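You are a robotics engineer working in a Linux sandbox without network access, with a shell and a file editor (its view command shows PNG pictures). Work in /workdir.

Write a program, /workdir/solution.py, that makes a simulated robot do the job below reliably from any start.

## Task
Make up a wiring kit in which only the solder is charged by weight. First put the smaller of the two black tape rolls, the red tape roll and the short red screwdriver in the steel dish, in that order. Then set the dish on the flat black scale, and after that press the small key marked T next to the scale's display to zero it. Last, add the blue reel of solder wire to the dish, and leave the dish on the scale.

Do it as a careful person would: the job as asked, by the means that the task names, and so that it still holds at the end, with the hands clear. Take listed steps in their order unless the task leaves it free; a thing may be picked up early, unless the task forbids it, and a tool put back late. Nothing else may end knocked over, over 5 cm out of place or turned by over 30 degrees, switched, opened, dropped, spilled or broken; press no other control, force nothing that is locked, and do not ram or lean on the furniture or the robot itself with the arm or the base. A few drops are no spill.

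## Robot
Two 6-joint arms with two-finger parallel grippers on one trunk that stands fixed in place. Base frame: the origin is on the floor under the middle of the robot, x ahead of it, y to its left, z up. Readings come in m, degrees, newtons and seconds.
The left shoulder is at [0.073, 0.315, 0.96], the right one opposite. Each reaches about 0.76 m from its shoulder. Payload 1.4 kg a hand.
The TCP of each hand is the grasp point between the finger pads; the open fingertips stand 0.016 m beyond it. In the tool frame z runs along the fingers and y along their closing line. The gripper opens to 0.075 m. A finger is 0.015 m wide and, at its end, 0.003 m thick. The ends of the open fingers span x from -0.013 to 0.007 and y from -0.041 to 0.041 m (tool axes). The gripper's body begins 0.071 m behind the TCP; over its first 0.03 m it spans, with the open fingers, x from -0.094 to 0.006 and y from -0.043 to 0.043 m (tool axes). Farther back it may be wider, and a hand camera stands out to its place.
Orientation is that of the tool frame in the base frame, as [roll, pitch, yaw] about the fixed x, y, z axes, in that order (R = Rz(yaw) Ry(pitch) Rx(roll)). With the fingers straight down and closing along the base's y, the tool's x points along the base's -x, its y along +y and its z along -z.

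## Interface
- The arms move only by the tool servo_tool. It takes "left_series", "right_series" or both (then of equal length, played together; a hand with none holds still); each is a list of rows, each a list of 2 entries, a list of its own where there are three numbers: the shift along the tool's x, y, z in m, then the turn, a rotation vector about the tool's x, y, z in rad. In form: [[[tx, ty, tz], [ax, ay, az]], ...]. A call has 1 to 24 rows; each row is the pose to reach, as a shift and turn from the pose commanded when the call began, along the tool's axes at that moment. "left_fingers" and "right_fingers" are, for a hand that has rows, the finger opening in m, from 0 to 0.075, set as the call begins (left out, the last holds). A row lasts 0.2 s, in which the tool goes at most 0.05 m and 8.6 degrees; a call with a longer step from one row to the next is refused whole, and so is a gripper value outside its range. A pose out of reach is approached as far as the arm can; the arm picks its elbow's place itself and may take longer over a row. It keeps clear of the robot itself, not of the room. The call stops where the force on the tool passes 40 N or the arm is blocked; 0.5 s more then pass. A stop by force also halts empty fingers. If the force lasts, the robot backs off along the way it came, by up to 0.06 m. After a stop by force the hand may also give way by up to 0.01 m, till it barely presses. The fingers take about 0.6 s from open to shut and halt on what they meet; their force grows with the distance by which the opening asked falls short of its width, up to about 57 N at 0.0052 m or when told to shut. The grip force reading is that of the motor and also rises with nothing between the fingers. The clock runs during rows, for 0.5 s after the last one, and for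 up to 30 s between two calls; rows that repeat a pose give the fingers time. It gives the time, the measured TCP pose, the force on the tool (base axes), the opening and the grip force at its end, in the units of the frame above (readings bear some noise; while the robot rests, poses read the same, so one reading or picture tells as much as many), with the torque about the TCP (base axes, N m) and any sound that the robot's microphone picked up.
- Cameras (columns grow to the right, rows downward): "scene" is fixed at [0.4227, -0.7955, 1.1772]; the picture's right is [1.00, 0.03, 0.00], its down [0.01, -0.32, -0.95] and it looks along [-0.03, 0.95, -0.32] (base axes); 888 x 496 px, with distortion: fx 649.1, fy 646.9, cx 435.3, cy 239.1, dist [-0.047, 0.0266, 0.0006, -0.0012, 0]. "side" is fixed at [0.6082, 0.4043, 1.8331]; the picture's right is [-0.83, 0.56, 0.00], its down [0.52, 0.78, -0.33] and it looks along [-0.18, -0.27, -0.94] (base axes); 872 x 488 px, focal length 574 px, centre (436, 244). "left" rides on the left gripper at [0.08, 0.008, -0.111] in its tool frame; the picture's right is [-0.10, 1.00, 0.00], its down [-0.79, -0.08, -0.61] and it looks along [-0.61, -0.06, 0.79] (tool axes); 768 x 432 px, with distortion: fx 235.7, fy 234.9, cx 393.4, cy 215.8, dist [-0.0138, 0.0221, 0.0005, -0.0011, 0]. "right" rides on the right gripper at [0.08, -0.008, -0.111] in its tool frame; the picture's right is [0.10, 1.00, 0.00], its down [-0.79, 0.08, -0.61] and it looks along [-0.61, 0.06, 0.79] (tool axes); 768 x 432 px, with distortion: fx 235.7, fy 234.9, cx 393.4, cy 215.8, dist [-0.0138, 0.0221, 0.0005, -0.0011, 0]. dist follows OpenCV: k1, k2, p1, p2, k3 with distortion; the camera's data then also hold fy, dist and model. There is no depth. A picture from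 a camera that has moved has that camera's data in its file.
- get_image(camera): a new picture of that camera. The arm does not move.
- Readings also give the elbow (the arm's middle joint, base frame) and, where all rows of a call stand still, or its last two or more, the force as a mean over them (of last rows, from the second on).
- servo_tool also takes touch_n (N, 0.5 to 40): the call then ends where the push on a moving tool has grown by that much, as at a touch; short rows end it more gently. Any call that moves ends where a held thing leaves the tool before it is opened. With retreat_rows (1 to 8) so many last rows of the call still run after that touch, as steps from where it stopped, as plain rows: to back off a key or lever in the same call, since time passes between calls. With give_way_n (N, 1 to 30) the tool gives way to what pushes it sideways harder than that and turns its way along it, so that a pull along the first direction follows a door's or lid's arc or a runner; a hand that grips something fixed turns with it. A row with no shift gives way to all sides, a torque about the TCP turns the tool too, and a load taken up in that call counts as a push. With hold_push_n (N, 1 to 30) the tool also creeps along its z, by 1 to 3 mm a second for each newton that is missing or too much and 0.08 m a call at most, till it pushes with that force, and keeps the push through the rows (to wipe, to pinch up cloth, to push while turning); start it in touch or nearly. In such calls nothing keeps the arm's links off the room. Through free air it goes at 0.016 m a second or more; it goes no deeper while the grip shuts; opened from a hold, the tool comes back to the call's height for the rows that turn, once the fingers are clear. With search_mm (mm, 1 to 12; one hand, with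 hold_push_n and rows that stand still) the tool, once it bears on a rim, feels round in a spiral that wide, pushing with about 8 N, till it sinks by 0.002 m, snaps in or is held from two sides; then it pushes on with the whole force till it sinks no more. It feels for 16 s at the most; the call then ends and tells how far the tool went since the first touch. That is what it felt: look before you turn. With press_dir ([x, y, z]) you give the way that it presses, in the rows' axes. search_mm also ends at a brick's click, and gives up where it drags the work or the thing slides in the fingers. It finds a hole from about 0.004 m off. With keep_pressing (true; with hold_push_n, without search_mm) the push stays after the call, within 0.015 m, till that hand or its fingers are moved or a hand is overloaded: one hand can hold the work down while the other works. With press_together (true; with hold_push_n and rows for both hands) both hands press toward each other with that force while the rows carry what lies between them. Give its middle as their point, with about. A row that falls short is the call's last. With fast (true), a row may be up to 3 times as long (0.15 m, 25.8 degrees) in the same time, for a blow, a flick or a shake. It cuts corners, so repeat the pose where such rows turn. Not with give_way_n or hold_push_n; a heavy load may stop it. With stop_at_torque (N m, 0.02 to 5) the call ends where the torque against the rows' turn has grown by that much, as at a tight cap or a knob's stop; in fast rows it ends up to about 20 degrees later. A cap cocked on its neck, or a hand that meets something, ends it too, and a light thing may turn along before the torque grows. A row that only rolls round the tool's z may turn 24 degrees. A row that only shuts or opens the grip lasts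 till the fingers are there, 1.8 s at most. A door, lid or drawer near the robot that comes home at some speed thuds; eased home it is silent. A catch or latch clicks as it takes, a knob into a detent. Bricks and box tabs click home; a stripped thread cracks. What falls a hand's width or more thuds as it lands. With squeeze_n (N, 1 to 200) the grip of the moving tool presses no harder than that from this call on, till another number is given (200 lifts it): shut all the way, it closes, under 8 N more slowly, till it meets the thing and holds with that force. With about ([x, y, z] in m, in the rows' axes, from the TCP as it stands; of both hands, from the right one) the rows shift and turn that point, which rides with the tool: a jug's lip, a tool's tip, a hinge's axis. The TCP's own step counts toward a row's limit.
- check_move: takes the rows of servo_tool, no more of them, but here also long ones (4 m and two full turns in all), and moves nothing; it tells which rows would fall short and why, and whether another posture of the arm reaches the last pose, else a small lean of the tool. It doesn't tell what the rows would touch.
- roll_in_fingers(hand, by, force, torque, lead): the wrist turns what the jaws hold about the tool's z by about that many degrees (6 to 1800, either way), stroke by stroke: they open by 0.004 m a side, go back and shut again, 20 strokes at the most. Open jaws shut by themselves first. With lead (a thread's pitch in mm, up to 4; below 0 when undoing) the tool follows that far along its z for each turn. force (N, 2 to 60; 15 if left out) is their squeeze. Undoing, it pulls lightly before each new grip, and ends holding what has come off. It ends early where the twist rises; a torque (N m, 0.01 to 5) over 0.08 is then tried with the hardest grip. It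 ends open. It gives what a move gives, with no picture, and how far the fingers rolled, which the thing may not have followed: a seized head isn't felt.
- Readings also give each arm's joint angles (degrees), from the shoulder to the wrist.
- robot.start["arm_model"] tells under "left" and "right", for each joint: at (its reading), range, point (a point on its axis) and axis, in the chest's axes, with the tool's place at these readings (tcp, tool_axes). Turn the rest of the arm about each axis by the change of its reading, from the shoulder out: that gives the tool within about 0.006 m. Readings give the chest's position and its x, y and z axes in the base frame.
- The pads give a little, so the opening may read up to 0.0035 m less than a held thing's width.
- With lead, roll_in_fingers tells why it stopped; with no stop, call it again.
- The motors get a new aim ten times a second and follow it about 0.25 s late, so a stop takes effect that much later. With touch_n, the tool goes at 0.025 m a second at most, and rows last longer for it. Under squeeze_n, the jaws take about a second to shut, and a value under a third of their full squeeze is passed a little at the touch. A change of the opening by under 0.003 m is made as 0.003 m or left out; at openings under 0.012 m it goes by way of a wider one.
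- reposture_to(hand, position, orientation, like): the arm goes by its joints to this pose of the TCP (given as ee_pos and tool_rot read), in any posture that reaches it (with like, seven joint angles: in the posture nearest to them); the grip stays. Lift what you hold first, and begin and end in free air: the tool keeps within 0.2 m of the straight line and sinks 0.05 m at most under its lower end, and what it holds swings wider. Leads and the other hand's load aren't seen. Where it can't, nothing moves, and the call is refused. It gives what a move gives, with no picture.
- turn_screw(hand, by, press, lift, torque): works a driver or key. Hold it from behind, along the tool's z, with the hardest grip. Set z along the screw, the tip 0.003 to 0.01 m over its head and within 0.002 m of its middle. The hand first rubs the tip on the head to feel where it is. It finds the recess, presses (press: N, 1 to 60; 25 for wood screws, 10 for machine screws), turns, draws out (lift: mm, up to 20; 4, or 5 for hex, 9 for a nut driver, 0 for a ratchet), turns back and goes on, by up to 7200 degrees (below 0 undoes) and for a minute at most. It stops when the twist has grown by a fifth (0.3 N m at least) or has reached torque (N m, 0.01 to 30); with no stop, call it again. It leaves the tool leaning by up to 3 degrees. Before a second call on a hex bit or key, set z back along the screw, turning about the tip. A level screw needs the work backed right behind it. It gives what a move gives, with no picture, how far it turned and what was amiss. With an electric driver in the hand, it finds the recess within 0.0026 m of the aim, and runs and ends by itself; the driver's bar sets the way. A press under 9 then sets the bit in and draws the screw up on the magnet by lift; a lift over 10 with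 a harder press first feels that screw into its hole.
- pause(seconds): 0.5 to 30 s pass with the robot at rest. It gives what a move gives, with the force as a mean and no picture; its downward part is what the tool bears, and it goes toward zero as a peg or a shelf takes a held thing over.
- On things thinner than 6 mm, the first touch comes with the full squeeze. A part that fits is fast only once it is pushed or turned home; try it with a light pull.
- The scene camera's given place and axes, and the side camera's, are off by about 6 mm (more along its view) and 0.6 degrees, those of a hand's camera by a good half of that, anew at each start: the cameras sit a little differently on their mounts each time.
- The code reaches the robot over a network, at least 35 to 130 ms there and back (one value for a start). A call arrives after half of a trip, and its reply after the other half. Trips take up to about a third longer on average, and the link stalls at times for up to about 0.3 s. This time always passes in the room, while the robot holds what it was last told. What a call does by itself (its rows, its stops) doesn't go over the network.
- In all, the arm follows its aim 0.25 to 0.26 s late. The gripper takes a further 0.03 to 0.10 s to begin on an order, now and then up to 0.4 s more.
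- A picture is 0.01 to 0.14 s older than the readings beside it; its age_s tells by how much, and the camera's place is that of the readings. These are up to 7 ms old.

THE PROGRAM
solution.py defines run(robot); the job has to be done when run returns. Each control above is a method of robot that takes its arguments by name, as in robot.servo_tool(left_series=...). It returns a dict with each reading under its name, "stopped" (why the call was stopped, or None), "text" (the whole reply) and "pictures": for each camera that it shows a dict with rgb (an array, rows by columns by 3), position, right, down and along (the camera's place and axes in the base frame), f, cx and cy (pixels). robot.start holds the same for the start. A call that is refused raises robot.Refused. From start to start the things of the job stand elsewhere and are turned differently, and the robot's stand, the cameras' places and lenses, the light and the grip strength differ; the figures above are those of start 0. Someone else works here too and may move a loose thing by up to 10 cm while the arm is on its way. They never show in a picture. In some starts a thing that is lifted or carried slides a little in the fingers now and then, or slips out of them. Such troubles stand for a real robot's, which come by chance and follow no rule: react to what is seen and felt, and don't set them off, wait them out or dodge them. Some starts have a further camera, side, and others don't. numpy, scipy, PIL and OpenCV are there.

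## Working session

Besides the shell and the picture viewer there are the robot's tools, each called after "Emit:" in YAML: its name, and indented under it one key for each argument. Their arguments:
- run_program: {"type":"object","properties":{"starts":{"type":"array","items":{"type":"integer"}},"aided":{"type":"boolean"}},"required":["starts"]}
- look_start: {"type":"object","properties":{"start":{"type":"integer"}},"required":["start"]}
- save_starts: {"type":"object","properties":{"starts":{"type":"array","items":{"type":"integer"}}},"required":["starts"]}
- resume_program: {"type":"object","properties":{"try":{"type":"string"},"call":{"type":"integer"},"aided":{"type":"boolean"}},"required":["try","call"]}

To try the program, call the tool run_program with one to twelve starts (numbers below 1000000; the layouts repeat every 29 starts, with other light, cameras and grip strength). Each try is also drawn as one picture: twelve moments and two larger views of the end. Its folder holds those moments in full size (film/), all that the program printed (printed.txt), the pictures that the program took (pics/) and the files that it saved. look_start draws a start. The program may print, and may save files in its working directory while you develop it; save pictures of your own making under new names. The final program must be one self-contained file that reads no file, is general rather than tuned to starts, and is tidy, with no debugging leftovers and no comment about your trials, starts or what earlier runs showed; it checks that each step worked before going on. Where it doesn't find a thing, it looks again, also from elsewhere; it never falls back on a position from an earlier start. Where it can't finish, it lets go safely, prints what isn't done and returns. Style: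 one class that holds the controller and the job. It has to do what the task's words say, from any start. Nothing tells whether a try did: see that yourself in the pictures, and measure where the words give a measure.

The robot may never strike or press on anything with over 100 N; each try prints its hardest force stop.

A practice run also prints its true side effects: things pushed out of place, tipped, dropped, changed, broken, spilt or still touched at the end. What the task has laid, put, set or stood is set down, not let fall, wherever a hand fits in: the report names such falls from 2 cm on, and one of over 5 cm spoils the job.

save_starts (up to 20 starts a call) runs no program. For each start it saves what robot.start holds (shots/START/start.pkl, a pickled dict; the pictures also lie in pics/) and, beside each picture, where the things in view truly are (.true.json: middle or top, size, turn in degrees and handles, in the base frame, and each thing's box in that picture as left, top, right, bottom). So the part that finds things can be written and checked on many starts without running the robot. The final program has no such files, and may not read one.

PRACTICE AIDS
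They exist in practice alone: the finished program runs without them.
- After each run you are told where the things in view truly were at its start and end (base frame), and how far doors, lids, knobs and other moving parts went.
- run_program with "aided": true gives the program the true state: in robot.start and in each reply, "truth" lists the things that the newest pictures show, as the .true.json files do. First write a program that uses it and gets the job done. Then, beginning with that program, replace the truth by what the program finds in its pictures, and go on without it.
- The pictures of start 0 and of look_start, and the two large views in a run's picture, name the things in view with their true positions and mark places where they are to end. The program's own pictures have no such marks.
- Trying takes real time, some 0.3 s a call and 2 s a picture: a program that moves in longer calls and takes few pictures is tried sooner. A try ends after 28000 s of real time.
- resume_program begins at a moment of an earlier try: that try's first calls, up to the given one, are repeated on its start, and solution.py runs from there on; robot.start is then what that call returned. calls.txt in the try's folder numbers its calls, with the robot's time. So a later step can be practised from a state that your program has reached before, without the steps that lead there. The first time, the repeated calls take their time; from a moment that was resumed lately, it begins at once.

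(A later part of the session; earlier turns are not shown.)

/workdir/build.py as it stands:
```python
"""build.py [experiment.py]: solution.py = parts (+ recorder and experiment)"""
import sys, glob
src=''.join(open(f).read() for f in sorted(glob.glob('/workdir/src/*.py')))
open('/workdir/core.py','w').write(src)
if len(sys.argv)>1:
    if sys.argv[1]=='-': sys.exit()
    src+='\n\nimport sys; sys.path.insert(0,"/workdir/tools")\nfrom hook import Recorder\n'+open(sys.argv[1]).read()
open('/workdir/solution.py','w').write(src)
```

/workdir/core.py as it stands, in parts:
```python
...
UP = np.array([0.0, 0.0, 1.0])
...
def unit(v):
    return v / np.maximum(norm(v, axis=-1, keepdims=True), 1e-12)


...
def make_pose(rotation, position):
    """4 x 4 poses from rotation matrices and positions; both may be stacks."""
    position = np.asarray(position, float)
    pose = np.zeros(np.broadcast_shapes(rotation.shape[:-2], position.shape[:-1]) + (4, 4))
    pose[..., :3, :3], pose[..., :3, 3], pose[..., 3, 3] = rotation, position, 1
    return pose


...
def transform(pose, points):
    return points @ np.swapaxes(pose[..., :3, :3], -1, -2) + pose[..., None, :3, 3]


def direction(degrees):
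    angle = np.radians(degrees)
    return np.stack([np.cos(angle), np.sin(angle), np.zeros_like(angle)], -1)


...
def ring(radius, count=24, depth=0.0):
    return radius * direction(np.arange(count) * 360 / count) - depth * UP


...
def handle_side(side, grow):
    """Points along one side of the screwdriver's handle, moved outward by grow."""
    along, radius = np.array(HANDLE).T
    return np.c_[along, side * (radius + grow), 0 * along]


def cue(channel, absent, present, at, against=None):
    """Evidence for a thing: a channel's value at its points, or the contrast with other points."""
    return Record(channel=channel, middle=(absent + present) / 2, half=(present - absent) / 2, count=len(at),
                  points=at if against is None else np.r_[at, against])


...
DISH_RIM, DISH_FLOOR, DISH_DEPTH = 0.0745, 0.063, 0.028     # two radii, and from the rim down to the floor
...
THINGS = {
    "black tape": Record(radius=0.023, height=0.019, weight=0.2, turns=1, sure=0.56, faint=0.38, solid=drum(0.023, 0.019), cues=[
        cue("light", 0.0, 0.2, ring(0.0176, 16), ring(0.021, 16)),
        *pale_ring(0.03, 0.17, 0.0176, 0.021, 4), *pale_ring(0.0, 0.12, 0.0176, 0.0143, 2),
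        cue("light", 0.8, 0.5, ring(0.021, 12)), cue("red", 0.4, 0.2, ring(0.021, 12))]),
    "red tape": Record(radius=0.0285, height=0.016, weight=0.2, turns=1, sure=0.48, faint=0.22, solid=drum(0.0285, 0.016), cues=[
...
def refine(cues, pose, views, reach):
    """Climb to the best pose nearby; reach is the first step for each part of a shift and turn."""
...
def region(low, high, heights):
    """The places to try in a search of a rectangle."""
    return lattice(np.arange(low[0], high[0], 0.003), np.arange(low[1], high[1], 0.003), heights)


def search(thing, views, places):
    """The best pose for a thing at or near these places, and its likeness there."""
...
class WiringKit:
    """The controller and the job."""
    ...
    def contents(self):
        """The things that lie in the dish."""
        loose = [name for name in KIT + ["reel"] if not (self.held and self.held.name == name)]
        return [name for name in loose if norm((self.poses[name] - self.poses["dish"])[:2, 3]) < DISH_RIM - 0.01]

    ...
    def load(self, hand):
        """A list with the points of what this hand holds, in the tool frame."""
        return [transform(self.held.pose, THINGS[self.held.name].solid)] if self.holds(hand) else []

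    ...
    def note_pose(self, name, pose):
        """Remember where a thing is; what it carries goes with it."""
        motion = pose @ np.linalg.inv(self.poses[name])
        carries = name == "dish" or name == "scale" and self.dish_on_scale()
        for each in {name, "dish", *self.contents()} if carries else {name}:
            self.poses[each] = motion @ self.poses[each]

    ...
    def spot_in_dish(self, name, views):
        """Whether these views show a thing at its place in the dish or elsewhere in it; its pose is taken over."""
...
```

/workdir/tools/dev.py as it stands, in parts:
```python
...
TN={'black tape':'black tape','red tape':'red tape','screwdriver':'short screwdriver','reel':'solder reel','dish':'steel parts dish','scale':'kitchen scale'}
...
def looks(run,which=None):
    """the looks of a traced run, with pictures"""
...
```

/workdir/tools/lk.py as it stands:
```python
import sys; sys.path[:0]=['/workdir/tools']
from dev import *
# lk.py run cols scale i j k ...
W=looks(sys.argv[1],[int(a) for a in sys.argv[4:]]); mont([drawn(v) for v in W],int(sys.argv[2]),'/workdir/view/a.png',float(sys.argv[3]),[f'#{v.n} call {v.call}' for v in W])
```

Emit:
resume_program:
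  try: "026_start104"
  call: 220
  aided: true

```text
start 104: the program ran to its end; ended at 383 s after 5 calls; force stops 0; side effects: parts dish is still touched; picture: runs/027_start104/film.png
truly, at the start (base frame, m): insulating tape middle [0.543, 0.258, 0.786], turned -90.0 degrees; steel parts dish middle [0.424, 0.277, 0.783], turned -92.0 degrees; insulating tape middle [0.552, 0.245, 0.768], turned -90.0 degrees; short screwdriver middle [0.732, 0.253, 0.77], turned -99.0 degrees; kitchen scale middle [0.467, -0.239, 0.769], turned -68.0 degrees; kitchen scale tare button middle [0.408, -0.322, 0.779], slid to -0.0 (shut 0.0, open 0.002); solder reel middle [0.396, -0.017, 0.783], turned -120.0 degrees; handle rest middle [0.439, 0.08, 0.808], turned -152.0 degrees; guitar string middle [0.502, 0.527, 0.777]; guitar string middle [0.501, 0.459, 0.767]; soldering iron middle [0.559, 0.145, 0.837], turned 28.0 degrees; guitar string middle [0.543, 0.541, 0.776]; guitar string middle [0.488, 0.703, 0.815]; guitar string middle [0.49, 0.707, 0.813]; guitar string middle [0.483, 0.716, 0.814]; guitar neck middle [0.579, 0.51, 0.781], turned -33.0 degrees
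truly, at the end (base frame, m): insulating tape middle [0.445, 0.233, 0.785], turned -47.0 degrees; steel parts dish middle [0.424, 0.266, 0.782], turned -101.0 degrees; insulating tape middle [0.418, 0.285, 0.784], turned -146.0 degrees; short screwdriver middle [0.424, 0.263, 0.801], turned -167.0 degrees; kitchen scale middle [0.467, -0.239, 0.769], turned -68.0 degrees; kitchen scale tare button middle [0.408, -0.322, 0.779], slid to -0.0 (shut 0.0, open 0.002); solder reel middle [0.396, -0.017, 0.783], turned -120.0 degrees; handle rest middle [0.439, 0.08, 0.808], turned -152.0 degrees; soldering iron middle [0.566, 0.148, 0.836], turned 29.0 degrees; slip-joint pliers middle [0.555, 0.122, 0.768], turned -155.0 degrees; tape scrap middle [0.597, 0.232, 0.766], turned -90.0 degrees; slip-joint pliers handle middle [0.545, 0.096, 0.768], turned to 0.0 degrees (shut 0.0, open 28.0); long-nose pliers handle middle [0.599, 0.298, 0.766], turned to -0.0 degrees (shut 0.0, open 28.0); long-nose pliers middle [0.617, 0.314, 0.766], turned -173.0 degrees; guitar string middle [0.501, 0.459, 0.767]; large screwdriver middle [0.691, 0.398, 0.773], turned -65.0 degrees
truly, parts that move: kitchen scale tare button slides from 0 (shut) to 2 (open) mm: -0 at the start, -0 to -0 on the way, -0 at the end; long-nose pliers handle turns from 0 (shut) to 28 (open) degrees: -0 at the start, -0 to -0 on the way, -0 at the end; sixth tuner key turns from 0 (shut) to 360 (open) degrees: -0 at the start, -0 to -0 on the way, -0 at the end; fifth tuner key turns from 0 (shut) to 360 (open) degrees: -0 at the start, -0 to -0 on the way, -0 at the end; slip-joint pliers handle turns from 0 (shut) to 28 (open) degrees: 0 at the start, 0 to 0 on the way, 0 at the end; third tuner key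 turns from 0 (shut) to 360 (open) degrees: -0 at the start, -0 to -0 on the way, -0 at the end; second tuner key turns from 0 (shut) to 360 (open) degrees: -0 at the start, -0 to -0 on the way, -0 at the end; fourth tuner key turns from 0 (shut) to 360 (open) degrees: -0 at the start, -0 to -0 on the way, -0 at the end
0.0124 1.0s gap 0.013 F 0.1 t2 [0.0, 0.0, 0.0] [0, 0, 0] 
0.0093 1.2s gap 0.0094 F 0.0 t2 [0.0, 0.0, 0.0] [0, 0, 0] 
0.0062 1.3s gap 0.0058 F 0.1 t2 [-1.0, 0.0, 0.0] [1, 1, 1] 
0.0031 1.5s gap 0.0054 F 0.0 t0 [1.0, -10.0, -2.0] [21, 12, 22] stopped in row 1 (right hand):
0 0.8s gap 0.0025 F 58.2 t2 [0.0, -11.0, -1.0] [23, 13, 22]
```

Emit:
resume_program:
  try: "026_start92"
  call: 147
  aided: true

```text
start 92: the program ran to its end; ended at 274 s after 5 calls; force stops 0; side effects: parts dish is still touched; picture: runs/028_start92/film.png
truly, at the start (base frame, m): insulating tape middle [0.493, 0.258, 0.786], turned -90.0 degrees; steel parts dish middle [0.374, 0.277, 0.783], turned -92.0 degrees; insulating tape middle [0.502, 0.245, 0.768], turned -90.0 degrees; short screwdriver middle [0.682, 0.253, 0.77], turned -99.0 degrees; kitchen scale middle [0.441, -0.23, 0.769], turned 12.0 degrees; kitchen scale tare button middle [0.513, -0.303, 0.779], slid to -0.0 (shut 0.0, open 0.002); solder reel middle [0.474, -0.044, 0.783], turned -167.0 degrees; handle rest middle [0.389, 0.08, 0.808], turned -152.0 degrees; soldering iron middle [0.509, 0.145, 0.837], turned 28.0 degrees; slip-joint pliers middle [0.505, 0.122, 0.768], turned -155.0 degrees; tape scrap middle [0.547, 0.232, 0.766], turned -90.0 degrees; slip-joint pliers handle middle [0.495, 0.096, 0.768], turned to 0.0 degrees (shut 0.0, open 28.0); long-nose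 pliers handle middle [0.549, 0.298, 0.766], turned to -0.0 degrees (shut 0.0, open 28.0); long-nose pliers middle [0.567, 0.314, 0.766], turned -173.0 degrees; guitar string middle [0.451, 0.459, 0.767]; lid middle [0.664, 0.103, 0.988], turned -152.0 degrees
truly, at the end (base frame, m): insulating tape middle [0.405, 0.278, 0.786], turned -111.0 degrees; steel parts dish middle [0.368, 0.281, 0.783], turned -83.0 degrees; insulating tape middle [0.364, 0.308, 0.785], turned -104.0 degrees; short screwdriver middle [0.387, 0.293, 0.804], turned -116.0 degrees; kitchen scale middle [0.441, -0.23, 0.769], turned 12.0 degrees; kitchen scale tare button middle [0.513, -0.303, 0.779], slid to -0.0 (shut 0.0, open 0.002); solder reel middle [0.474, -0.044, 0.783], turned -167.0 degrees; handle rest middle [0.389, 0.08, 0.808], turned -152.0 degrees; soldering iron middle [0.514, 0.147, 0.836], turned 29.0 degrees; slip-joint pliers middle [0.505, 0.122, 0.768], turned -155.0 degrees; slip-joint pliers handle middle [0.495, 0.096, 0.768], turned to 0.0 degrees (shut 0.0, open 28.0); tape scrap middle [0.547, 0.232, 0.766], turned -90.0 degrees; long-nose pliers handle middle [0.548, 0.298, 0.766], turned to -0.0 degrees (shut 0.0, open 28.0); long-nose pliers middle [0.567, 0.314, 0.766], turned -174.0 degrees; guitar string middle [0.451, 0.459, 0.767]; iron stand middle [0.594, 0.205, 0.807], turned -165.0 degrees
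truly, parts that move: kitchen scale tare button slides from 0 (shut) to 2 (open) mm: -0 at the start, -0 to -0 on the way, -0 at the end; slip-joint pliers handle turns from 0 (shut) to 28 (open) degrees: 0 at the start, 0 to 0 on the way, 0 at the end; long-nose pliers handle turns from 0 (shut) to 28 (open) degrees: -0 at the start, -0 to -0 on the way, -0 at the end; sixth tuner key turns from 0 (shut) to 360 (open) degrees: -0 at the start, -0 to -0 on the way, -0 at the end; fifth tuner key turns from 0 (shut) to 360 (open) degrees: -0 at the start, -0 to -0 on the way, -0 at the end; fourth tuner key turns from 0 (shut) to 360 (open) degrees: -0 at the start, -0 to -0 on the way, -0 at the end; third tuner key turns from 0 (shut) to 360 (open) degrees: -0 at the start, -0 to -0 on the way, -0 at the end; second tuner key turns from 0 (shut) to 360 (open) degrees: -0 at the start, -0 to -0 on the way, -0 at the end
0.0124 1.0s gap 0.0118 F 0.5 t2 [0.0, 0.0, 0.0] [0, 0, 1] 
0.0093 1.0s gap 0.0099 F 0.5 t2 [0.0, 0.0, 0.0] [0, 0, 1] 
0.0062 1.3s gap 0.007 F 0.6 t2 [1.0, 1.0, 0.0] [1, 1, 0] 
0.0031 1.5s gap 0.0038 F 0.0 t2 [-4.0, 4.0, 0.0] [4, 2, 0] stopped in row 1 (left hand): 
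0 0.8s gap 0.0026 F 51.3 t2 [-6.0, 4.0, 0.0] [4, 1, 1]
```

```bash
cd /workdir && awk '/move_dish/,/approach scale/' runs/026_start104/log.txt | cut -c1-170 | sed 's/ \+/ /g' | head -40;  awk '/move_dish/,/approach scale/' runs/026_start92/log.txt | grep 'look\|refine\|plan' | cut -c1-170 | sed 's/ \+/ /g' | head
```

```text
[178 577s] >move_dish 
[178 577s] >pick dish 
[178 577s] >approach dish 
[178 577s] plan_pinch -> right (0.3367,0.2568,0.7908 h104 lean32 tilt17) 0.0300 
[180 584s] travel left (0.2400,0.4700,1.0000 h30 lean0 tilt0) -> n=2 off=[ 2.4 0.6 -2.1]
[182 592s] travel right (0.3201,0.2527,0.8358 h104 lean32 tilt17) -> n=2 off=[ 0.3 -2.7 2.9]
[183 594s] fingers right 0.0300 -> gap 0.0299 0.0
[186 596s] settle right (0.3201,0.2527,0.8358 h104 lean32 tilt17) 0.0030 -> [-0.8 0.7 0.2] n=3 lag=[-2.2 -0.2 -5.5] F=[2.1, 5.2, 0.2]
[187 597s] look right -> #15 s0 q3=56 res=[0. 0. 0. 0. 0. 0.]
[187 597s] refine dish [0.3970,0.2745,0.8015 y-0 t-0,-2] 0.31 shift [-3. -5.4 0. ]
[187 597s] confirm dish -> False 
[187 597s] >find right dish
[188 599s] travel right (0.3800,0.2199,0.8966 h120 lean30 tilt21) -> n=1 off=[-0.2 -0.1 -9.9]
[189 600s] look right -> #16 s0 q3=50 res=[0. 0. 0. 0. 0. 0.]
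[189 600s] search dish [0.4071,0.2684,0.8015 y0 t0,0] 0.58 views 1
[191 606s] travel right (0.3871,0.2084,0.8966 h29 lean30 tilt-21) -> n=2 off=[-3.7 1.1 -2. ]
[192 607s] look right -> #17 s1 q3=49 res=[-0.5 1.5 0.6 0.1 0. 0.1]
[192 607s] search dish [0.4078,0.2693,0.8015 y0 t0,0] 0.56 views 2
[192 607s] find right dish -> <2> [0.4078,0.2693,0.8015 y-0 t-0,-2]
[192 607s] plan_pinch -> right (0.3445,0.2463,0.7908 h104 lean32 tilt17) 0.0300 
[194 613s] travel right (0.3280,0.2421,0.8358 h104 lean32 tilt17) -> n=2 off=[2.1 2.9 9.2]
[195 613s] fingers right 0.0300 -> gap 0.0299 0.1
[197 614s] settle right (0.3280,0.2421,0.8358 h104 lean32 tilt17) 0.0030 -> [0.3 1.3 1.8] n=2 lag=[-1.1 1.8 -1.1] F=[-1.8, -6.4, -0.8]
[198 616s] look right -> #18 s1 q3=61 res=[ 0.6 -0.8 -0.7 -0.1 -0. -0. ]
[198 616s] refine dish [0.4082,0.2657,0.8015 y-0 t-0,-2] 0.43 shift [ 0.4 -3.5 0. ]
[198 616s] confirm dish -> False 
[198 616s] >find right dish
[199 618s] travel right (0.3878,0.2093,0.8966 h119 lean30 tilt21) -> n=1 off=[-0.1 0. -7.3]
[200 619s] look right -> #19 s0 q3=52 res=[-0. 0. 0. 0. 0. 0.]
[200 619s] search dish [0.4068,0.2679,0.8015 y0 t0,0] 0.56 views 1
[202 624s] travel right (0.3868,0.2079,0.8966 h29 lean30 tilt-21) -> n=2 off=[-2.2 0.9 4.4]
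[203 625s] look right -> #20 s1 q3=49 res=[-0.8 2.1 -0.7 0.1 0.1 0.1]
[203 625s] search dish [0.4068,0.2681,0.8015 y0 t0,0] 0.57 views 2
[203 625s] find right dish -> <2> [0.4068,0.2681,0.8015 y-0 t-0,-2]
[203 626s] plan_pinch -> right (0.3435,0.2451,0.7908 h104 lean32 tilt17) 0.0300 
[205 631s] travel right (0.3269,0.2409,0.8358 h104 lean32 tilt17) -> n=2 off=[ 1.4 2.6 12.8]
[206 631s] fingers right 0.0300 -> gap 0.0299 0.0
[207 632s] settle right (0.3269,0.2409,0.8358 h104 lean32 tilt17) 0.0030 -> [0.4 1.3 2.7] n=1 lag=[-1.2 -1.5 -9.9] F=[-0.7, 0.1, 2.3]
[208 633s] look right -> #21 s1 q3=62 res=[ 2.3 1.1 1.9 0.1 -0.1 -0.1]
[208 633s] refine dish [0.4095,0.2675,0.8015 y-0 t-0,-2] 0.46 shift [ 2.7 -0.7 0. ]
[137 427s] plan_pinch -> left (0.3130,0.2264,0.7971 h-31 lean29 tilt-19) 0.0300 
[141 435s] look left -> #12 s1 q3=152 res=[-1.1 -1.3 -0. -0.1 0. -0.1]
[141 435s] refine dish [0.3512,0.2793,0.8080 y0 t1,-2] 0.50 shift [-0.9 -1.9 0. ]
```

```bash
cd /workdir && cat > tools/reel.py <<'E'
import sys; sys.path[:0]=['/workdir/tools']
from dev import *
# reel placement: true geometry at the hover relative to the dish, and the result
for d in sorted(sum((glob.glob(f'/workdir/runs/{a}*/looks.pkl') for a in sys.argv[1:]),[])):
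    run=d.split('/')[-2]; Ls=pickle.load(open(d,'rb'))
    j=[i for i,v in enumerate(Ls) if v['held'] and v['held'].name=='reel']
    if not j or len(Ls)<j[-1]+3: continue
    g=Ls[j[-1]]; T=g['truth']; D=np.array(T['steel parts dish']['centre']); P=g['poses']; B=P['dish'][:3,3]
    bel=(g['tool']@g['held'].pose)[:3,3]-B; s=T['solder reel']; tru=np.array(s['centre'])-0.0045*direction(float(s['yaw']))-D
    rr=np.array(T['red tape']['centre'])-D; bb=np.array(T['black tape']['centre'])-D; out=unit(bel*[1,1,0]); tan=np.cross(UP,out); tan*=np.sign(tan@rr)
    f=lambda v:f'{v@out*1e3:3.0f},{v@tan*1e3:3.0f}'
    lo=[l for l in open(d[:-9]+'log.txt') if ' lower ' in l and int(l[1:].split()[0])>g['call']][0].split()[-1]
    E=Ls[-1]['truth']; e=E['solder reel']; D2=np.array(E['steel parts dish']['centre'])
    print(run,f"bel {f(bel)} true {f(tru)} t{s['tilt']} | red {f(rr)} bel {f(P['red tape'][:3,3]-B)} blk {f(bb)} | gaps {norm((tru-rr)[:2])*1e3-54.5:.0f} {norm((tru-bb)[:2])*1e3-49:.0f} | y·out {abs(g['tool'][:3,1]@out):.1f} held {float(lo)*1e3:.0f} end {f(np.array(e['centre'])-0.0045*direction(float(e['yaw']))-D2)} z{(e['centre'][2]-D2[2])*1e3:.0f} t{e['tilt']} dish {f(D2-D)} drv z{(T['short screwdriver']['centre'][2]-D[2])*1e3:.0f}")
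E
python3 tools/reel.py 018 019 022 023 026
```

```text
018_start62 bel  31,  0 true  32, -5 t1 | red -20, 25 bel -24, 20 blk -15,-26 | gaps 5 3 | y·out 0.2 held 0 end  35, -3 z16 t0 dish   0,  0 drv z20
018_start66 bel  31,  0 true  28, -0 t1 | red -22, 20 bel -23, 19 blk  -6,-36 | gaps -0 1 | y·out 0.1 held 0 end  32,  1 z16 t0 dish   0,  0 drv z20
018_start68 bel  35,  0 true  33,  0 t0 | red -15, 28 bel -18, 27 blk -15,-30 | gaps 1 8 | y·out 0.1 held -0 end  34, -4 z16 t0 dish   0,  0 drv z20
018_start69 bel  34, -0 true  33,  3 t1 | red -21, 18 bel -23, 19 blk -12,-32 | gaps 2 8 | y·out 0.1 held 0 end  33, -1 z16 t0 dish   0,  0 drv z20
018_start71 bel  32,  0 true  31, -3 t2 | red  29,  1 bel  31, -1 blk -18,-28 | gaps -50 6 | y·out 0.6 held 20 end  28,-48 z15 t134 dish   0,  0 drv z20
018_start72 bel  33,  0 true  32,  4 t1 | red -24, 15 bel -24, 16 blk  -2,-37 | gaps 2 4 | y·out 0.2 held 15 end  32,  3 z22 t20 dish   0,  0 drv z20
018_start73 bel  37,  0 true  35,  2 t1 | red -56,521 bel -13, 19 blk   4,-38 | gaps 472 2 | y·out 0.1 held 2 end  35, -3 z16 t0 dish   0,  0 drv z-29
018_start77 bel  33, -0 true  32, -1 t1 | red -23, 19 bel -22, 22 blk -10,-33 | gaps 4 4 | y·out 0.1 held 0 end  32, -2 z16 t0 dish   0,  0 drv z20
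018_start83 bel  32,  0 true  31,  2 t1 | red -18,  9 bel -19,  8 blk   6,-38 | gaps -5 -2 | y·out 0.1 held 17 end  37,  5 z24 t23 dish   0,  0 drv z21
019_start47 bel  55, -0 true  56,  2 t1 | red   9, 28 bel  10, 27 blk -37,  4 | gaps -1 43 | y·out 1.0 held 21 end  40,  0 z26 t36 dish  -1,  0 drv z3
019_start60 bel  35,  0 true  37, -0 t0 | red -20, 16 bel -23, 13 blk  -1,-39 | gaps 5 5 | y·out 0.1 held -0 end  36, -2 z16 t0 dish   0,  0 drv z20
019_start73 bel  35, -0 true  34, -2 t1 | red -16, 22 bel -19, 25 blk -15,-28 | gaps 1 7 | y·out 0.0 held 5 end  34, -4 z16 t0 dish   0,  0 drv z20
019_start74 bel  37,  0 true  39,  3 t5 | red -27,  9 bel -23, 20 blk -21, -2 | gaps 12 11 | y·out 0.1 held 5 end  35,  1 z16 t0 dish   1,  0 drv z4
019_start84 bel  38,  0 true  37,  0 t1 | red -19, 25 bel -20, 25 blk -15,-29 | gaps 6 10 | y·out 0.1 held 2 end  36, -2 z16 t0 dish   0,  0 drv z20
022_start71 bel  37,  0 true  37, -3 t1 | red -25, 20 bel -25, 20 blk -14,-34 | gaps 11 11 | y·out 0.0 held 1 end  34, -3 z16 t0 dish   0,  0 drv z20
022_start74 bel  42,  0 true  39, -1 t2 | red -16, 15 bel -18, 17 blk  -3,-34 | gaps 2 5 | y·out 0.0 held 21 end  41, -1 z25 t20 dish   0,  0 drv z20
022_start78 bel  33,  0 true  33,  3 t1 | red -28, 17 bel -29, 15 blk -19,-33 | gaps 8 14 | y·out 0.1 held 2 end  34,  0 z16 t0 dish   0,  0 drv z20
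022_start79 bel  40, -0 true  39, -2 t1 | red -26, 15 bel -24,  9 blk  -9,-35 | gaps 12 10 | y·out 0.0 held 4 end  35, -5 z16 t0 dish   0,  0 drv z20
022_start80 bel  40, -0 true  40,  1 t1 | red -20, 12 bel -20, 11 blk  -6,-37 | gaps 7 11 | y·out 0.0 held 3 end  35, -5 z16 t0 dish   0,  0 drv z21
022_start85 bel  39, -0 true  39,  4 t0 | red -29,  9 bel -23,  8 blk   0,-38 | gaps 14 8 | y·out 0.1 held 1 end  36,  1 z16 t0 dish   0,  0 drv z20
023_start76 bel  37,  0 true  38,  2 t2 | red -26, 18 bel -22, 15 blk  -9,-35 | gaps 12 11 | y·out 0.1 held 1 end  35, -4 z16 t0 dish   0,  0 drv z20
023_start80 bel  40, -0 true  37, -2 t1 | red -21, 12 bel -24, 13 blk  -1,-39 | gaps 6 4 | y·out 0.0 held 4 end  34, -4 z16 t0 dish  -0, -1 drv z20
023_start81 bel  36,  0 true  32,  2 t1 | red -24, 18 bel -26, 18 blk -13,-33 | gaps 5 8 | y·out 0.1 held 1 end  32, -0 z16 t0 dish   0,  0 drv z20
023_start82 bel  38, -0 true  42,  0 t2 | red -25, 14 bel -28, 15 blk -11,-38 | gaps 14 16 | y·out 0.0 held 2 end  35, -2 z16 t0 dish   0,  0 drv z20
023_start86 bel  48, -0 true  48,  1 t1 | red   1, 27 bel   2, 26 blk -33,-13 | gaps -1 33 | y·out 1.0 held 22 end  45, -1 z24 t22 dish  -1,  1 drv z5
023_start87 bel  47, -0 true  48,  3 t2 | red   3, 28 bel   3, 28 blk -29,-17 | gaps -4 31 | y·out 0.9 held 24 end  28,  5 z23 t22 dish  -2,  7 drv z3
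026_start104 bel  39,  0 true  36,  5 t0 | red   6, 19 bel -10, 40 blk   4,-38 | gaps -22 4 | y·out 0.1 held 16 end  45, -2 z27 t31 dish   0,  0 drv z19
026_start75 bel  38,  0 true  38,  3 t3 | red -22, 18 bel -21, 17 blk  -8,-36 | gaps 7 11 | y·out 0.0 held 2 end  35, -2 z16 t0 dish   0,  0 drv z20
026_start88 bel  50,  0 true  47,  0 t1 | red   7, 25 bel   7, 25 blk  20,-31 | gaps -7 -8 | y·out 0.8 held 23 end  48,  3 z40 t17 dish   0,  0 drv z3
026_start89 bel  39,  0 true  30, -5 t0 | red -24, 12 bel -17, 19 blk   5,-38 | gaps 2 -7 | y·out 0.1 held 20 end  33,  3 z25 t25 dish   0,  0 drv z20
026_start91 bel  43, -0 true  42,  1 t1 | red -22, 20 bel -17, 18 blk  -5,-33 | gaps 12 9 | y·out 0.1 held 2 end  34, -2 z16 t0 dish   1,  0 drv z20
026_start92 bel  39,  0 true  43,  4 t0 | red -23, 24 bel -27, 16 blk  -9,-29 | gaps 14 12 | y·out 0.0 held 0 end  35,  7 z16 t0 dish   0,  0 drv z23
```

```bash
cd /workdir && awk '/put_in_dish reel/,0' runs/026_start89/log.txt | grep 'look\|refine\|plan\|lower\|settle\|search' | cut -c1-170 | sed 's/ \+/ /g'; python3 tools/lk.py 026_start89 2 1.0 14 15 18 19
```

```text
[182 563s] plan_grasp reel -> right (0.4615,-0.0423,0.7753 h-10 lean16 tilt-0) 0.0720 
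[186 569s] settle right (0.4615,-0.0423,0.8203 h-10 lean16 tilt-0) 0.0030 -> [1.7 1. 3. ] n=1 lag=[ 0.2 -2.3 -5. ] F=[-5.1, -3.5, 0.3]
[187 570s] look right -> #18 s24 q3=71 res=[-1.3 2.8 0.2 0.1 0.1 0.2]
[187 570s] refine reel [0.4635,-0.0433,0.7823 y177 t0,0] 0.71 shift [-2.3 -0.3 0. ]
[188 571s] settle right (0.4599,-0.0425,0.8033 h-10 lean16 tilt-0) 0.0020 0.0200 -> [ 0.3 -0.4 -0. ] n=1 lag=[ 0.1 -3. -5.1] F=[-1.3, -0.9, 1.7]
[190 573s] settle right (0.4599,-0.0425,0.7873 h-10 lean16 tilt-0) 0.0020 0.0200 -> [0.7 0.5 0.5] n=2 lag=[ 1.4 -2.2 -6.5] F=[-1.3, -0.7, 0.6]
[192 574s] settle right (0.4599,-0.0425,0.7753 h-10 lean16 tilt-0) -> [-1.2 -0.1 0.2] n=2 lag=[-1.7 -2.5 -7. ] F=[2.5, 1.4, 0.5]
[192 574s] lower right (0.4599,-0.0425,0.7753 h-10 lean16 tilt-0) 0.0200 -> -0.0002 
[196 579s] plan_release <(36, 4, 4)> -> right (0.3981,-0.2465,0.8052 h13 lean16 tilt-0) 0.0626 
[199 587s] settle right (0.3981,-0.2465,0.8502 h13 lean16 tilt-0) 0.0030 -> [ 0.7 -0.9 1.2] n=1 lag=[ 1.9 -0.8 -0.1] F=[2.7, 0.5, 0.3]
[200 588s] look right -> #19 s8 q3=114 res=[ 0.5 0.5 -0.8 -0.1 0. 0.1]
[200 588s] refine dish [0.4359,-0.2334,0.8157 y-50 t-1,-2] 0.62 shift [-5. 2.9 0. ]
[202 591s] settle right (0.3946,-0.2444,0.8312 h13 lean16 tilt-0) 0.0020 0.0120 -> [0.9 1.2 1.4] n=2 lag=[ 1.7 2.4 -1.3] F=[-0.7, -1.1, -0.3]
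[203 592s] settle right (0.3946,-0.2444,0.8152 h13 lean16 tilt-0) 0.0020 0.0120 -> [-6.8 -1.4 -8.3] n=1 lag=[ -5.2 0.7 -10. ] F=[0.3, -0.8, 6.2]
[203 592s] settle right (0.3946,-0.2444,0.8032 h13 lean16 tilt-0) -> [ -6.8 -1.4 -20.3] n=0 lag=[ -5.2 0.7 -10. ] F=[0.3, -0.8, 6.2]
[203 592s] lower right (0.3946,-0.2444,0.8032 h13 lean16 tilt-0) 0.0120 -> 0.0203 
[209 603s] look right -> #20 s7 q3=87 res=[ 0.4 -1.7 0.5 -0.1 -0.1 -0.1]
[209 603s] search dish [0.4324,-0.2342,0.8157 y0 t0,0] 0.80 views 1
[211 608s] look right -> #21 s21 q3=91 res=[-0.2 0.9 -1.1 -0. 0.2 0. ]
[211 608s] search dish [0.4320,-0.2338,0.8157 y0 t0,0] 0.78 views 2
[211 608s] refine black tape [0.4377,-0.2723,0.8058 y0 t-0,-0] 0.71 shift [-0.3 1.3 0. ]
[211 608s] refine red tape [0.4370,-0.2198,0.8048 y-60 t0,0] 0.34 shift [-6.6 -8.9 0. ]
[211 608s] search red tape [0.4280,-0.1938,0.8188 y0 t0,0] 0.39 views 2
[211 608s] refine screwdriver [0.4487,-0.2122,0.8197 y-89 t0,0] 0.49 shift [ 6.3 -6.2 0. ]
[211 608s] refine reel [0.4003,-0.2371,0.8146 y-160 t0,0] 0.52 shift [7.5 6. 0. ]
```

View /workdir/view/a.png

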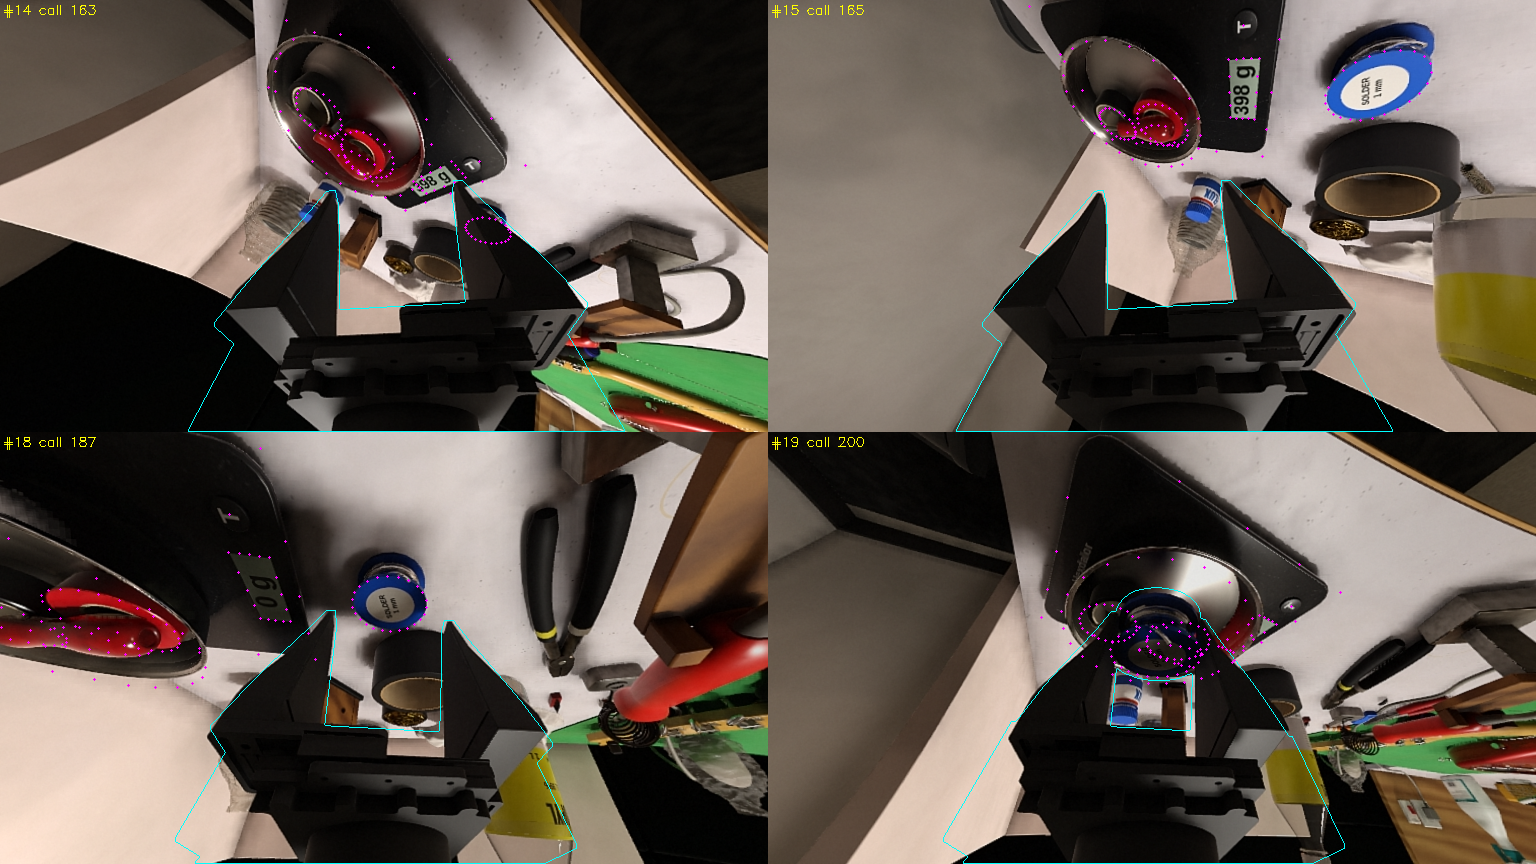

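```bash
cd /workdir && python3 build.py - && cat > tools/insp.py <<'E'
import sys; sys.path[:0]=['/workdir/tools']
from dev import *
import re
from multiprocessing import Pool
def cases(run):
    """inspections with the screwdriver in the dish: look numbers"""
    txt=open(f'/workdir/runs/{run}/log.txt').read().splitlines(); out=[]; cur=None
    for l in txt:
        if '>inspect_dish' in l: cur=[]
        elif cur is not None and ' look ' in l: cur.append(int(re.search(r'#(\d+)',l)[1]))
        elif cur is not None and 'find ' in l and '->' in l:
            out.append((cur,np.array([float(x) for x in re.search(r'\[([-\d.]+),([-\d.]+),([-\d.]+) y',l).groups()]))); cur=None
    return out
def prepared(run):
    for ids,dish in cases(run):
        V=looks(run,ids); k=WiringKit.__new__(WiringKit); k.poses=dict(V[-1].poses); k.held=V[-1].held; k.missing=set(); k.hidden=set()
        k.note_pose('dish',make_pose(k.poses['dish'][:3,:3],dish))
        yield ids,k,V,V[-1].truth
RUNS=[d.split('/')[-2] for a in ('018','019','022','023','026') for d in sorted(glob.glob(f'/workdir/runs/{a}*/looks.pkl'))]
def errs(k,T):
    D=np.array(T['steel parts dish']['centre']); out={}
    for n in k.contents():
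        p=k.poses[n]; mid=transform(p,np.array([[{'screwdriver':0.028,'reel':0.0045}.get(n,0),0,0]]))[0]
        out[n]=norm((mid-k.poses['dish'][:3,3]-np.array(T[TN[n]]['centre'])+D)[:2])*1e3
    return out
E
cat > /tmp/i1.py <<'E'
import sys; sys.path[:0]=['/workdir/tools']
from insp import *
def job(run):
    out=[]
    for ids,k,V,T in prepared(run):
        names=k.contents()
        if 'screwdriver' not in names: continue
        pickle.dump((k.poses,k.held,V,T),open(f'/tmp/insp/{run}_{ids[0]}.pkl','wb'))
        e0=errs(k,T)
        for n in names: k.spot_in_dish(n,V)
        e=errs(k,T); out.append((run,ids[0],'reel' in names,{n[:3]:(round(e0[n]),round(e.get(n,99))) for n in names}))
    return out
os.makedirs('/tmp/insp',exist_ok=True)
with Pool(4) as p: R=sum(p.map(job,RUNS),[])
print(len(R))
for r in R:
    if not r[2] and max(v[1] for v in r[3].values())>6: print(*r)
for n in('bla','red','scr'):
    a=np.array([r[3][n][1] for r in R if n in r[3] and not r[2]]); print(n,len(a),np.percentile(a,[50,75,90,95]))
E
nproc; time OMP_NUM_THREADS=1 python3 /tmp/i1.py; du -sh /tmp/insp
```

```text
2
119
018_start62 21 False {'bla': (11, 2), 'red': (8, 2), 'scr': (51, 47)}
018_start66 17 False {'bla': (0, 1), 'red': (2, 4), 'scr': (54, 51)}
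018_start72 14 False {'bla': (4, 2), 'red': (1, 4), 'scr': (57, 52)}
018_start73 11 False {'bla': (4, 3), 'red': (1, 2), 'scr': (5, 10)}
018_start73 15 False {'bla': (33, 4), 'red': (504, 504), 'scr': (352, 352)}
018_start77 10 False {'bla': (1, 1), 'red': (1, 1), 'scr': (11, 12)}
018_start77 14 False {'bla': (6, 0), 'red': (3, 1), 'scr': (11, 9)}
018_start83 14 False {'bla': (6, 2), 'red': (10, 8), 'scr': (8, 3)}
018_start84 11 False {'bla': (1, 1), 'red': (2, 6), 'scr': (4, 9)}
018_start84 15 False {'bla': (3, 0), 'red': (173, 173), 'scr': (151, 151)}
018_start84 24 False {'bla': (3, 1), 'red': (194, 194), 'scr': (162, 162)}
019_start47 10 False {'bla': (0, 1), 'red': (1, 1), 'scr': (11, 11)}
019_start71 14 False {'bla': (40, 1), 'red': (21, 18), 'scr': (15, 12)}
019_start71 21 False {'bla': (1, 0), 'red': (21, 19), 'scr': (19, 18)}
019_start71 23 False {'bla': (0, 2), 'red': (21, 22), 'scr': (23, 23)}
019_start74 12 False {'bla': (185, 185), 'red': (187, 185), 'scr': (23, 1)}
019_start74 19 False {'bla': (181, 181), 'red': (187, 184), 'scr': (2, 3)}
019_start74 33 False {'bla': (42, 2), 'red': (10, 11), 'scr': (6, 3)}
022_start74 17 False {'bla': (12, 2), 'red': (7, 7), 'scr': (6, 8)}
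022_start79 20 False {'bla': (4, 1), 'red': (1, 5), 'scr': (5, 8)}
022_start85 17 False {'bla': (5, 6), 'red': (3, 6), 'scr': (4, 9)}
023_start75 10 False {'bla': (1, 1), 'red': (1, 2), 'scr': (13, 15)}
023_start75 13 False {'bla': (17, 17), 'red': (33, 33), 'scr': (46, 46)}
023_start76 10 False {'bla': (0, 1), 'red': (0, 1), 'scr': (11, 10)}
023_start76 14 False {'bla': (4, 0), 'red': (1, 5), 'scr': (6, 7)}
023_start80 14 False {'bla': (12, 12), 'red': (6, 3), 'scr': (13, 3)}
023_start80 16 False {'bla': (12, 12), 'red': (3, 3), 'scr': (3, 4)}
023_start81 10 False {'bla': (1, 1), 'red': (4, 1), 'scr': (12, 12)}
023_start82 14 False {'bla': (4, 2), 'red': (1, 3), 'scr': (6, 11)}
023_start86 10 False {'bla': (2, 1), 'red': (1, 0), 'scr': (16, 15)}
023_start87 10 False {'bla': (0, 2), 'red': (1, 3), 'scr': (13, 10)}
026_start104 23 False {'bla': (32, 1), 'red': (14, 26), 'scr': (22, 5)}
026_start88 10 False {'bla': (1, 1), 'red': (1, 2), 'scr': (15, 13)}
026_start89 14 False {'bla': (7, 2), 'red': (4, 10), 'scr': (8, 10)}
026_start91 14 False {'bla': (7, 1), 'red': (3, 5), 'scr': (6, 9)}
026_start92 14 False {'bla': (10, 5), 'red': (13, 8), 'scr': (10, 8)}
bla 83 [ 1.   2.   3.  11.4]
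red 83 [  2.    5.   18.8 159. ]
scr 83 [ 5.   9.5 17.4 50.6]
2.7G	/tmp/insp
real	0m29.238s
user	0m53.304s
sys	0m3.473s
```

```bash
cd /workdir && cat > /tmp/i2.py <<'E'
import sys; sys.path[:0]=['/workdir/tools']
from insp import *
R0,S0=THINGS['red tape'].cues,THINGS['screwdriver'].cues
RV={'cur':R0,'nocentre':R0[:3],'pale':R0[:3]+[cue('light',0,0.15,ring(0.0183),ring(0.0225))],'pale2':R0[:3]+[cue('light',0,0.1,ring(0.0183),ring(0.0145))],
    'pale+c':R0+[cue('light',0,0.15,ring(0.0183),ring(0.0225))],'both':R0[:3]+[cue('light',0,0.15,ring(0.0183),ring(0.0225)),cue('light',0,0.1,ring(0.0183),ring(0.0145))]}
neck=lambda s:cue('red',0,.55,handle_side(s,-.002)[4:],handle_side(s,.003)[4:])
SV={'cur':S0,'nobutt':S0[:6]+S0[7:],'neck':S0[:4]+[neck(1),neck(-1)]+S0[7:],'nobutt2':S0[:6]+S0[7:]+[S0[7]]}
def job(f):
    poses,held,V,T=pickle.load(open(f,'rb')); k=WiringKit.__new__(WiringKit); k.poses=poses; k.held=held; out={}
    D=np.array(T['steel parts dish']['centre']); e0=errs(k,T)
    for n,var in(('red tape',RV),('screwdriver',SV)):
        if n not in e0: continue
        th=THINGS[n]; there=norm((np.array(T[TN[n]]['centre'])-D)[:2])<0.065
        for key,cues in var.items():
            th.cues=cues; pose,score=refine(cues,poses[n],V,[.003,.003,0,0,0,.1*(th.turns>1)])
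            places=region([-DISH_FLOOR]*2,[DISH_FLOOR]*2,th.height-DISH_DEPTH+np.array([0,0.014])); places=places[norm(places[:,:2],axis=1)<DISH_FLOOR-th.radius+0.01]
            p2,s2=search(th,V,transform(poses['dish'],places))
            def er(p): return norm((transform(p,np.array([[.028*(th.turns>1),0,0]]))[0]-poses['dish'][:3,3]-np.array(T[TN[n]]['centre'])+D)[:2])*1e3
            out[n,key]=(e0[n],er(pose),score,er(p2),s2,there,'reel' in e0)
    return f.split('/')[-1][:-4],out
with Pool(2) as p: R=p.map(job,sorted(glob.glob('/tmp/insp/*.pkl')))
pickle.dump(R,open('/tmp/i2.pkl','wb'))
for key in R[0][1]:
    a=np.array([o[key] for f,o in R if key in o],float); th=a[(a[:,5]>0)&(a[:,6]==0)&(a[:,0]<25)]; rl=a[(a[:,5]>0)&(a[:,6]>0)]; no=a[a[:,5]==0]
    P=lambda x,q=(50,75,90,97):np.percentile(x,q).round(1).tolist()
    print(key,len(th),'local',P(th[:,1]),'score',np.percentile(th[:,2],[0,5,25,50]).round(2).tolist(),'| search',P(th[:,3]),np.percentile(th[:,4],[0,5,25,50]).round(2).tolist(),'| with reel',np.percentile(rl[:,2],[0,5,25]).round(2).tolist(),'| absent',no[:,2].round(2).tolist(),no[:,4].round(2).tolist())
E
time OMP_NUM_THREADS=1 python3 /tmp/i2.py
```

```text
('red tape', 'cur') 77 local [1.9, 3.6, 7.3, 18.6] score [0.27, 0.29, 0.35, 0.4] | search [2.0, 14.3, 32.8, 36.7] [0.35, 0.36, 0.39, 0.42] | with reel [0.24, 0.28, 0.31] | absent [0.13, 0.15, 0.13, 0.12, 0.23, 0.26] [0.13, 0.15, 0.15, 0.13, 0.34, 0.34]
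('red tape', 'nocentre') 77 local [1.2, 2.3, 5.0, 13.7] score [0.21, 0.3, 0.48, 0.56] | search [1.1, 2.0, 4.6, 11.3] [0.32, 0.37, 0.5, 0.58] | with reel [0.31, 0.33, 0.38] | absent [0.06, 0.08, 0.06, 0.06, 0.18, 0.21] [0.07, 0.08, 0.08, 0.06, 0.24, 0.25]
('red tape', 'pale') 77 local [1.7, 2.7, 6.3, 14.9] score [0.23, 0.26, 0.35, 0.42] | search [1.7, 4.0, 10.2, 28.5] [0.31, 0.33, 0.38, 0.45] | with reel [0.22, 0.25, 0.3] | absent [0.09, 0.1, 0.09, 0.09, 0.19, 0.23] [0.12, 0.12, 0.15, 0.11, 0.25, 0.25]
('red tape', 'pale2') 77 local [1.3, 2.1, 4.0, 13.9] score [0.25, 0.3, 0.48, 0.54] | search [1.3, 2.1, 4.3, 8.7] [0.36, 0.4, 0.49, 0.54] | with reel [0.23, 0.33, 0.41] | absent [0.09, 0.09, 0.09, 0.08, 0.22, 0.26] [0.12, 0.11, 0.15, 0.11, 0.22, 0.24]
('red tape', 'pale+c') 77 local [2.3, 4.1, 7.8, 18.5] score [0.24, 0.28, 0.31, 0.34] | search [5.3, 27.6, 33.4, 40.5] [0.29, 0.33, 0.36, 0.38] | with reel [0.19, 0.22, 0.27] | absent [0.14, 0.17, 0.14, 0.14, 0.24, 0.27] [0.18, 0.18, 0.21, 0.17, 0.32, 0.33]
('red tape', 'both') 77 local [1.7, 2.7, 5.4, 15.9] score [0.26, 0.29, 0.38, 0.44] | search [1.6, 3.6, 8.3, 14.1] [0.31, 0.35, 0.4, 0.46] | with reel [0.25, 0.28, 0.32] | absent [0.1, 0.11, 0.11, 0.1, 0.23, 0.28] [0.17, 0.12, 0.21, 0.16, 0.24, 0.24]
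('screwdriver', 'cur') 72 local [5.0, 9.0, 12.0, 15.3] score [0.27, 0.43, 0.53, 0.61] | search [4.0, 7.7, 26.9, 59.1] [0.48, 0.54, 0.6, 0.63] | with reel [0.26, 0.3, 0.48] | absent [0.06, 0.06, 0.06, 0.06] [0.07, 0.09, 0.08, 0.09]
('screwdriver', 'nobutt') 72 local [3.9, 5.3, 8.1, 17.6] score [0.28, 0.48, 0.63, 0.66] | search [3.5, 4.4, 7.1, 15.3] [0.49, 0.55, 0.64, 0.67] | with reel [0.3, 0.31, 0.51] | absent [0.05, 0.06, 0.05, 0.06] [0.06, 0.08, 0.07, 0.09]
('screwdriver', 'neck') 72 local [4.0, 5.2, 7.3, 18.2] score [0.31, 0.48, 0.65, 0.72] | search [3.4, 5.5, 8.0, 14.2] [0.49, 0.6, 0.68, 0.73] | with reel [0.32, 0.35, 0.5] | absent [0.05, 0.05, 0.05, 0.05] [0.06, 0.08, 0.07, 0.12]
('screwdriver', 'nobutt2') 72 local [3.9, 5.2, 8.5, 22.1] score [0.25, 0.47, 0.63, 0.68] | search [3.4, 5.3, 15.3, 62.9] [0.51, 0.57, 0.65, 0.69] | with reel [0.28, 0.34, 0.53] | absent [0.06, 0.06, 0.06, 0.06] [0.07, 0.1, 0.08, 0.11]
real	1m16.239s
user	2m24.772s
sys	0m4.459s
```

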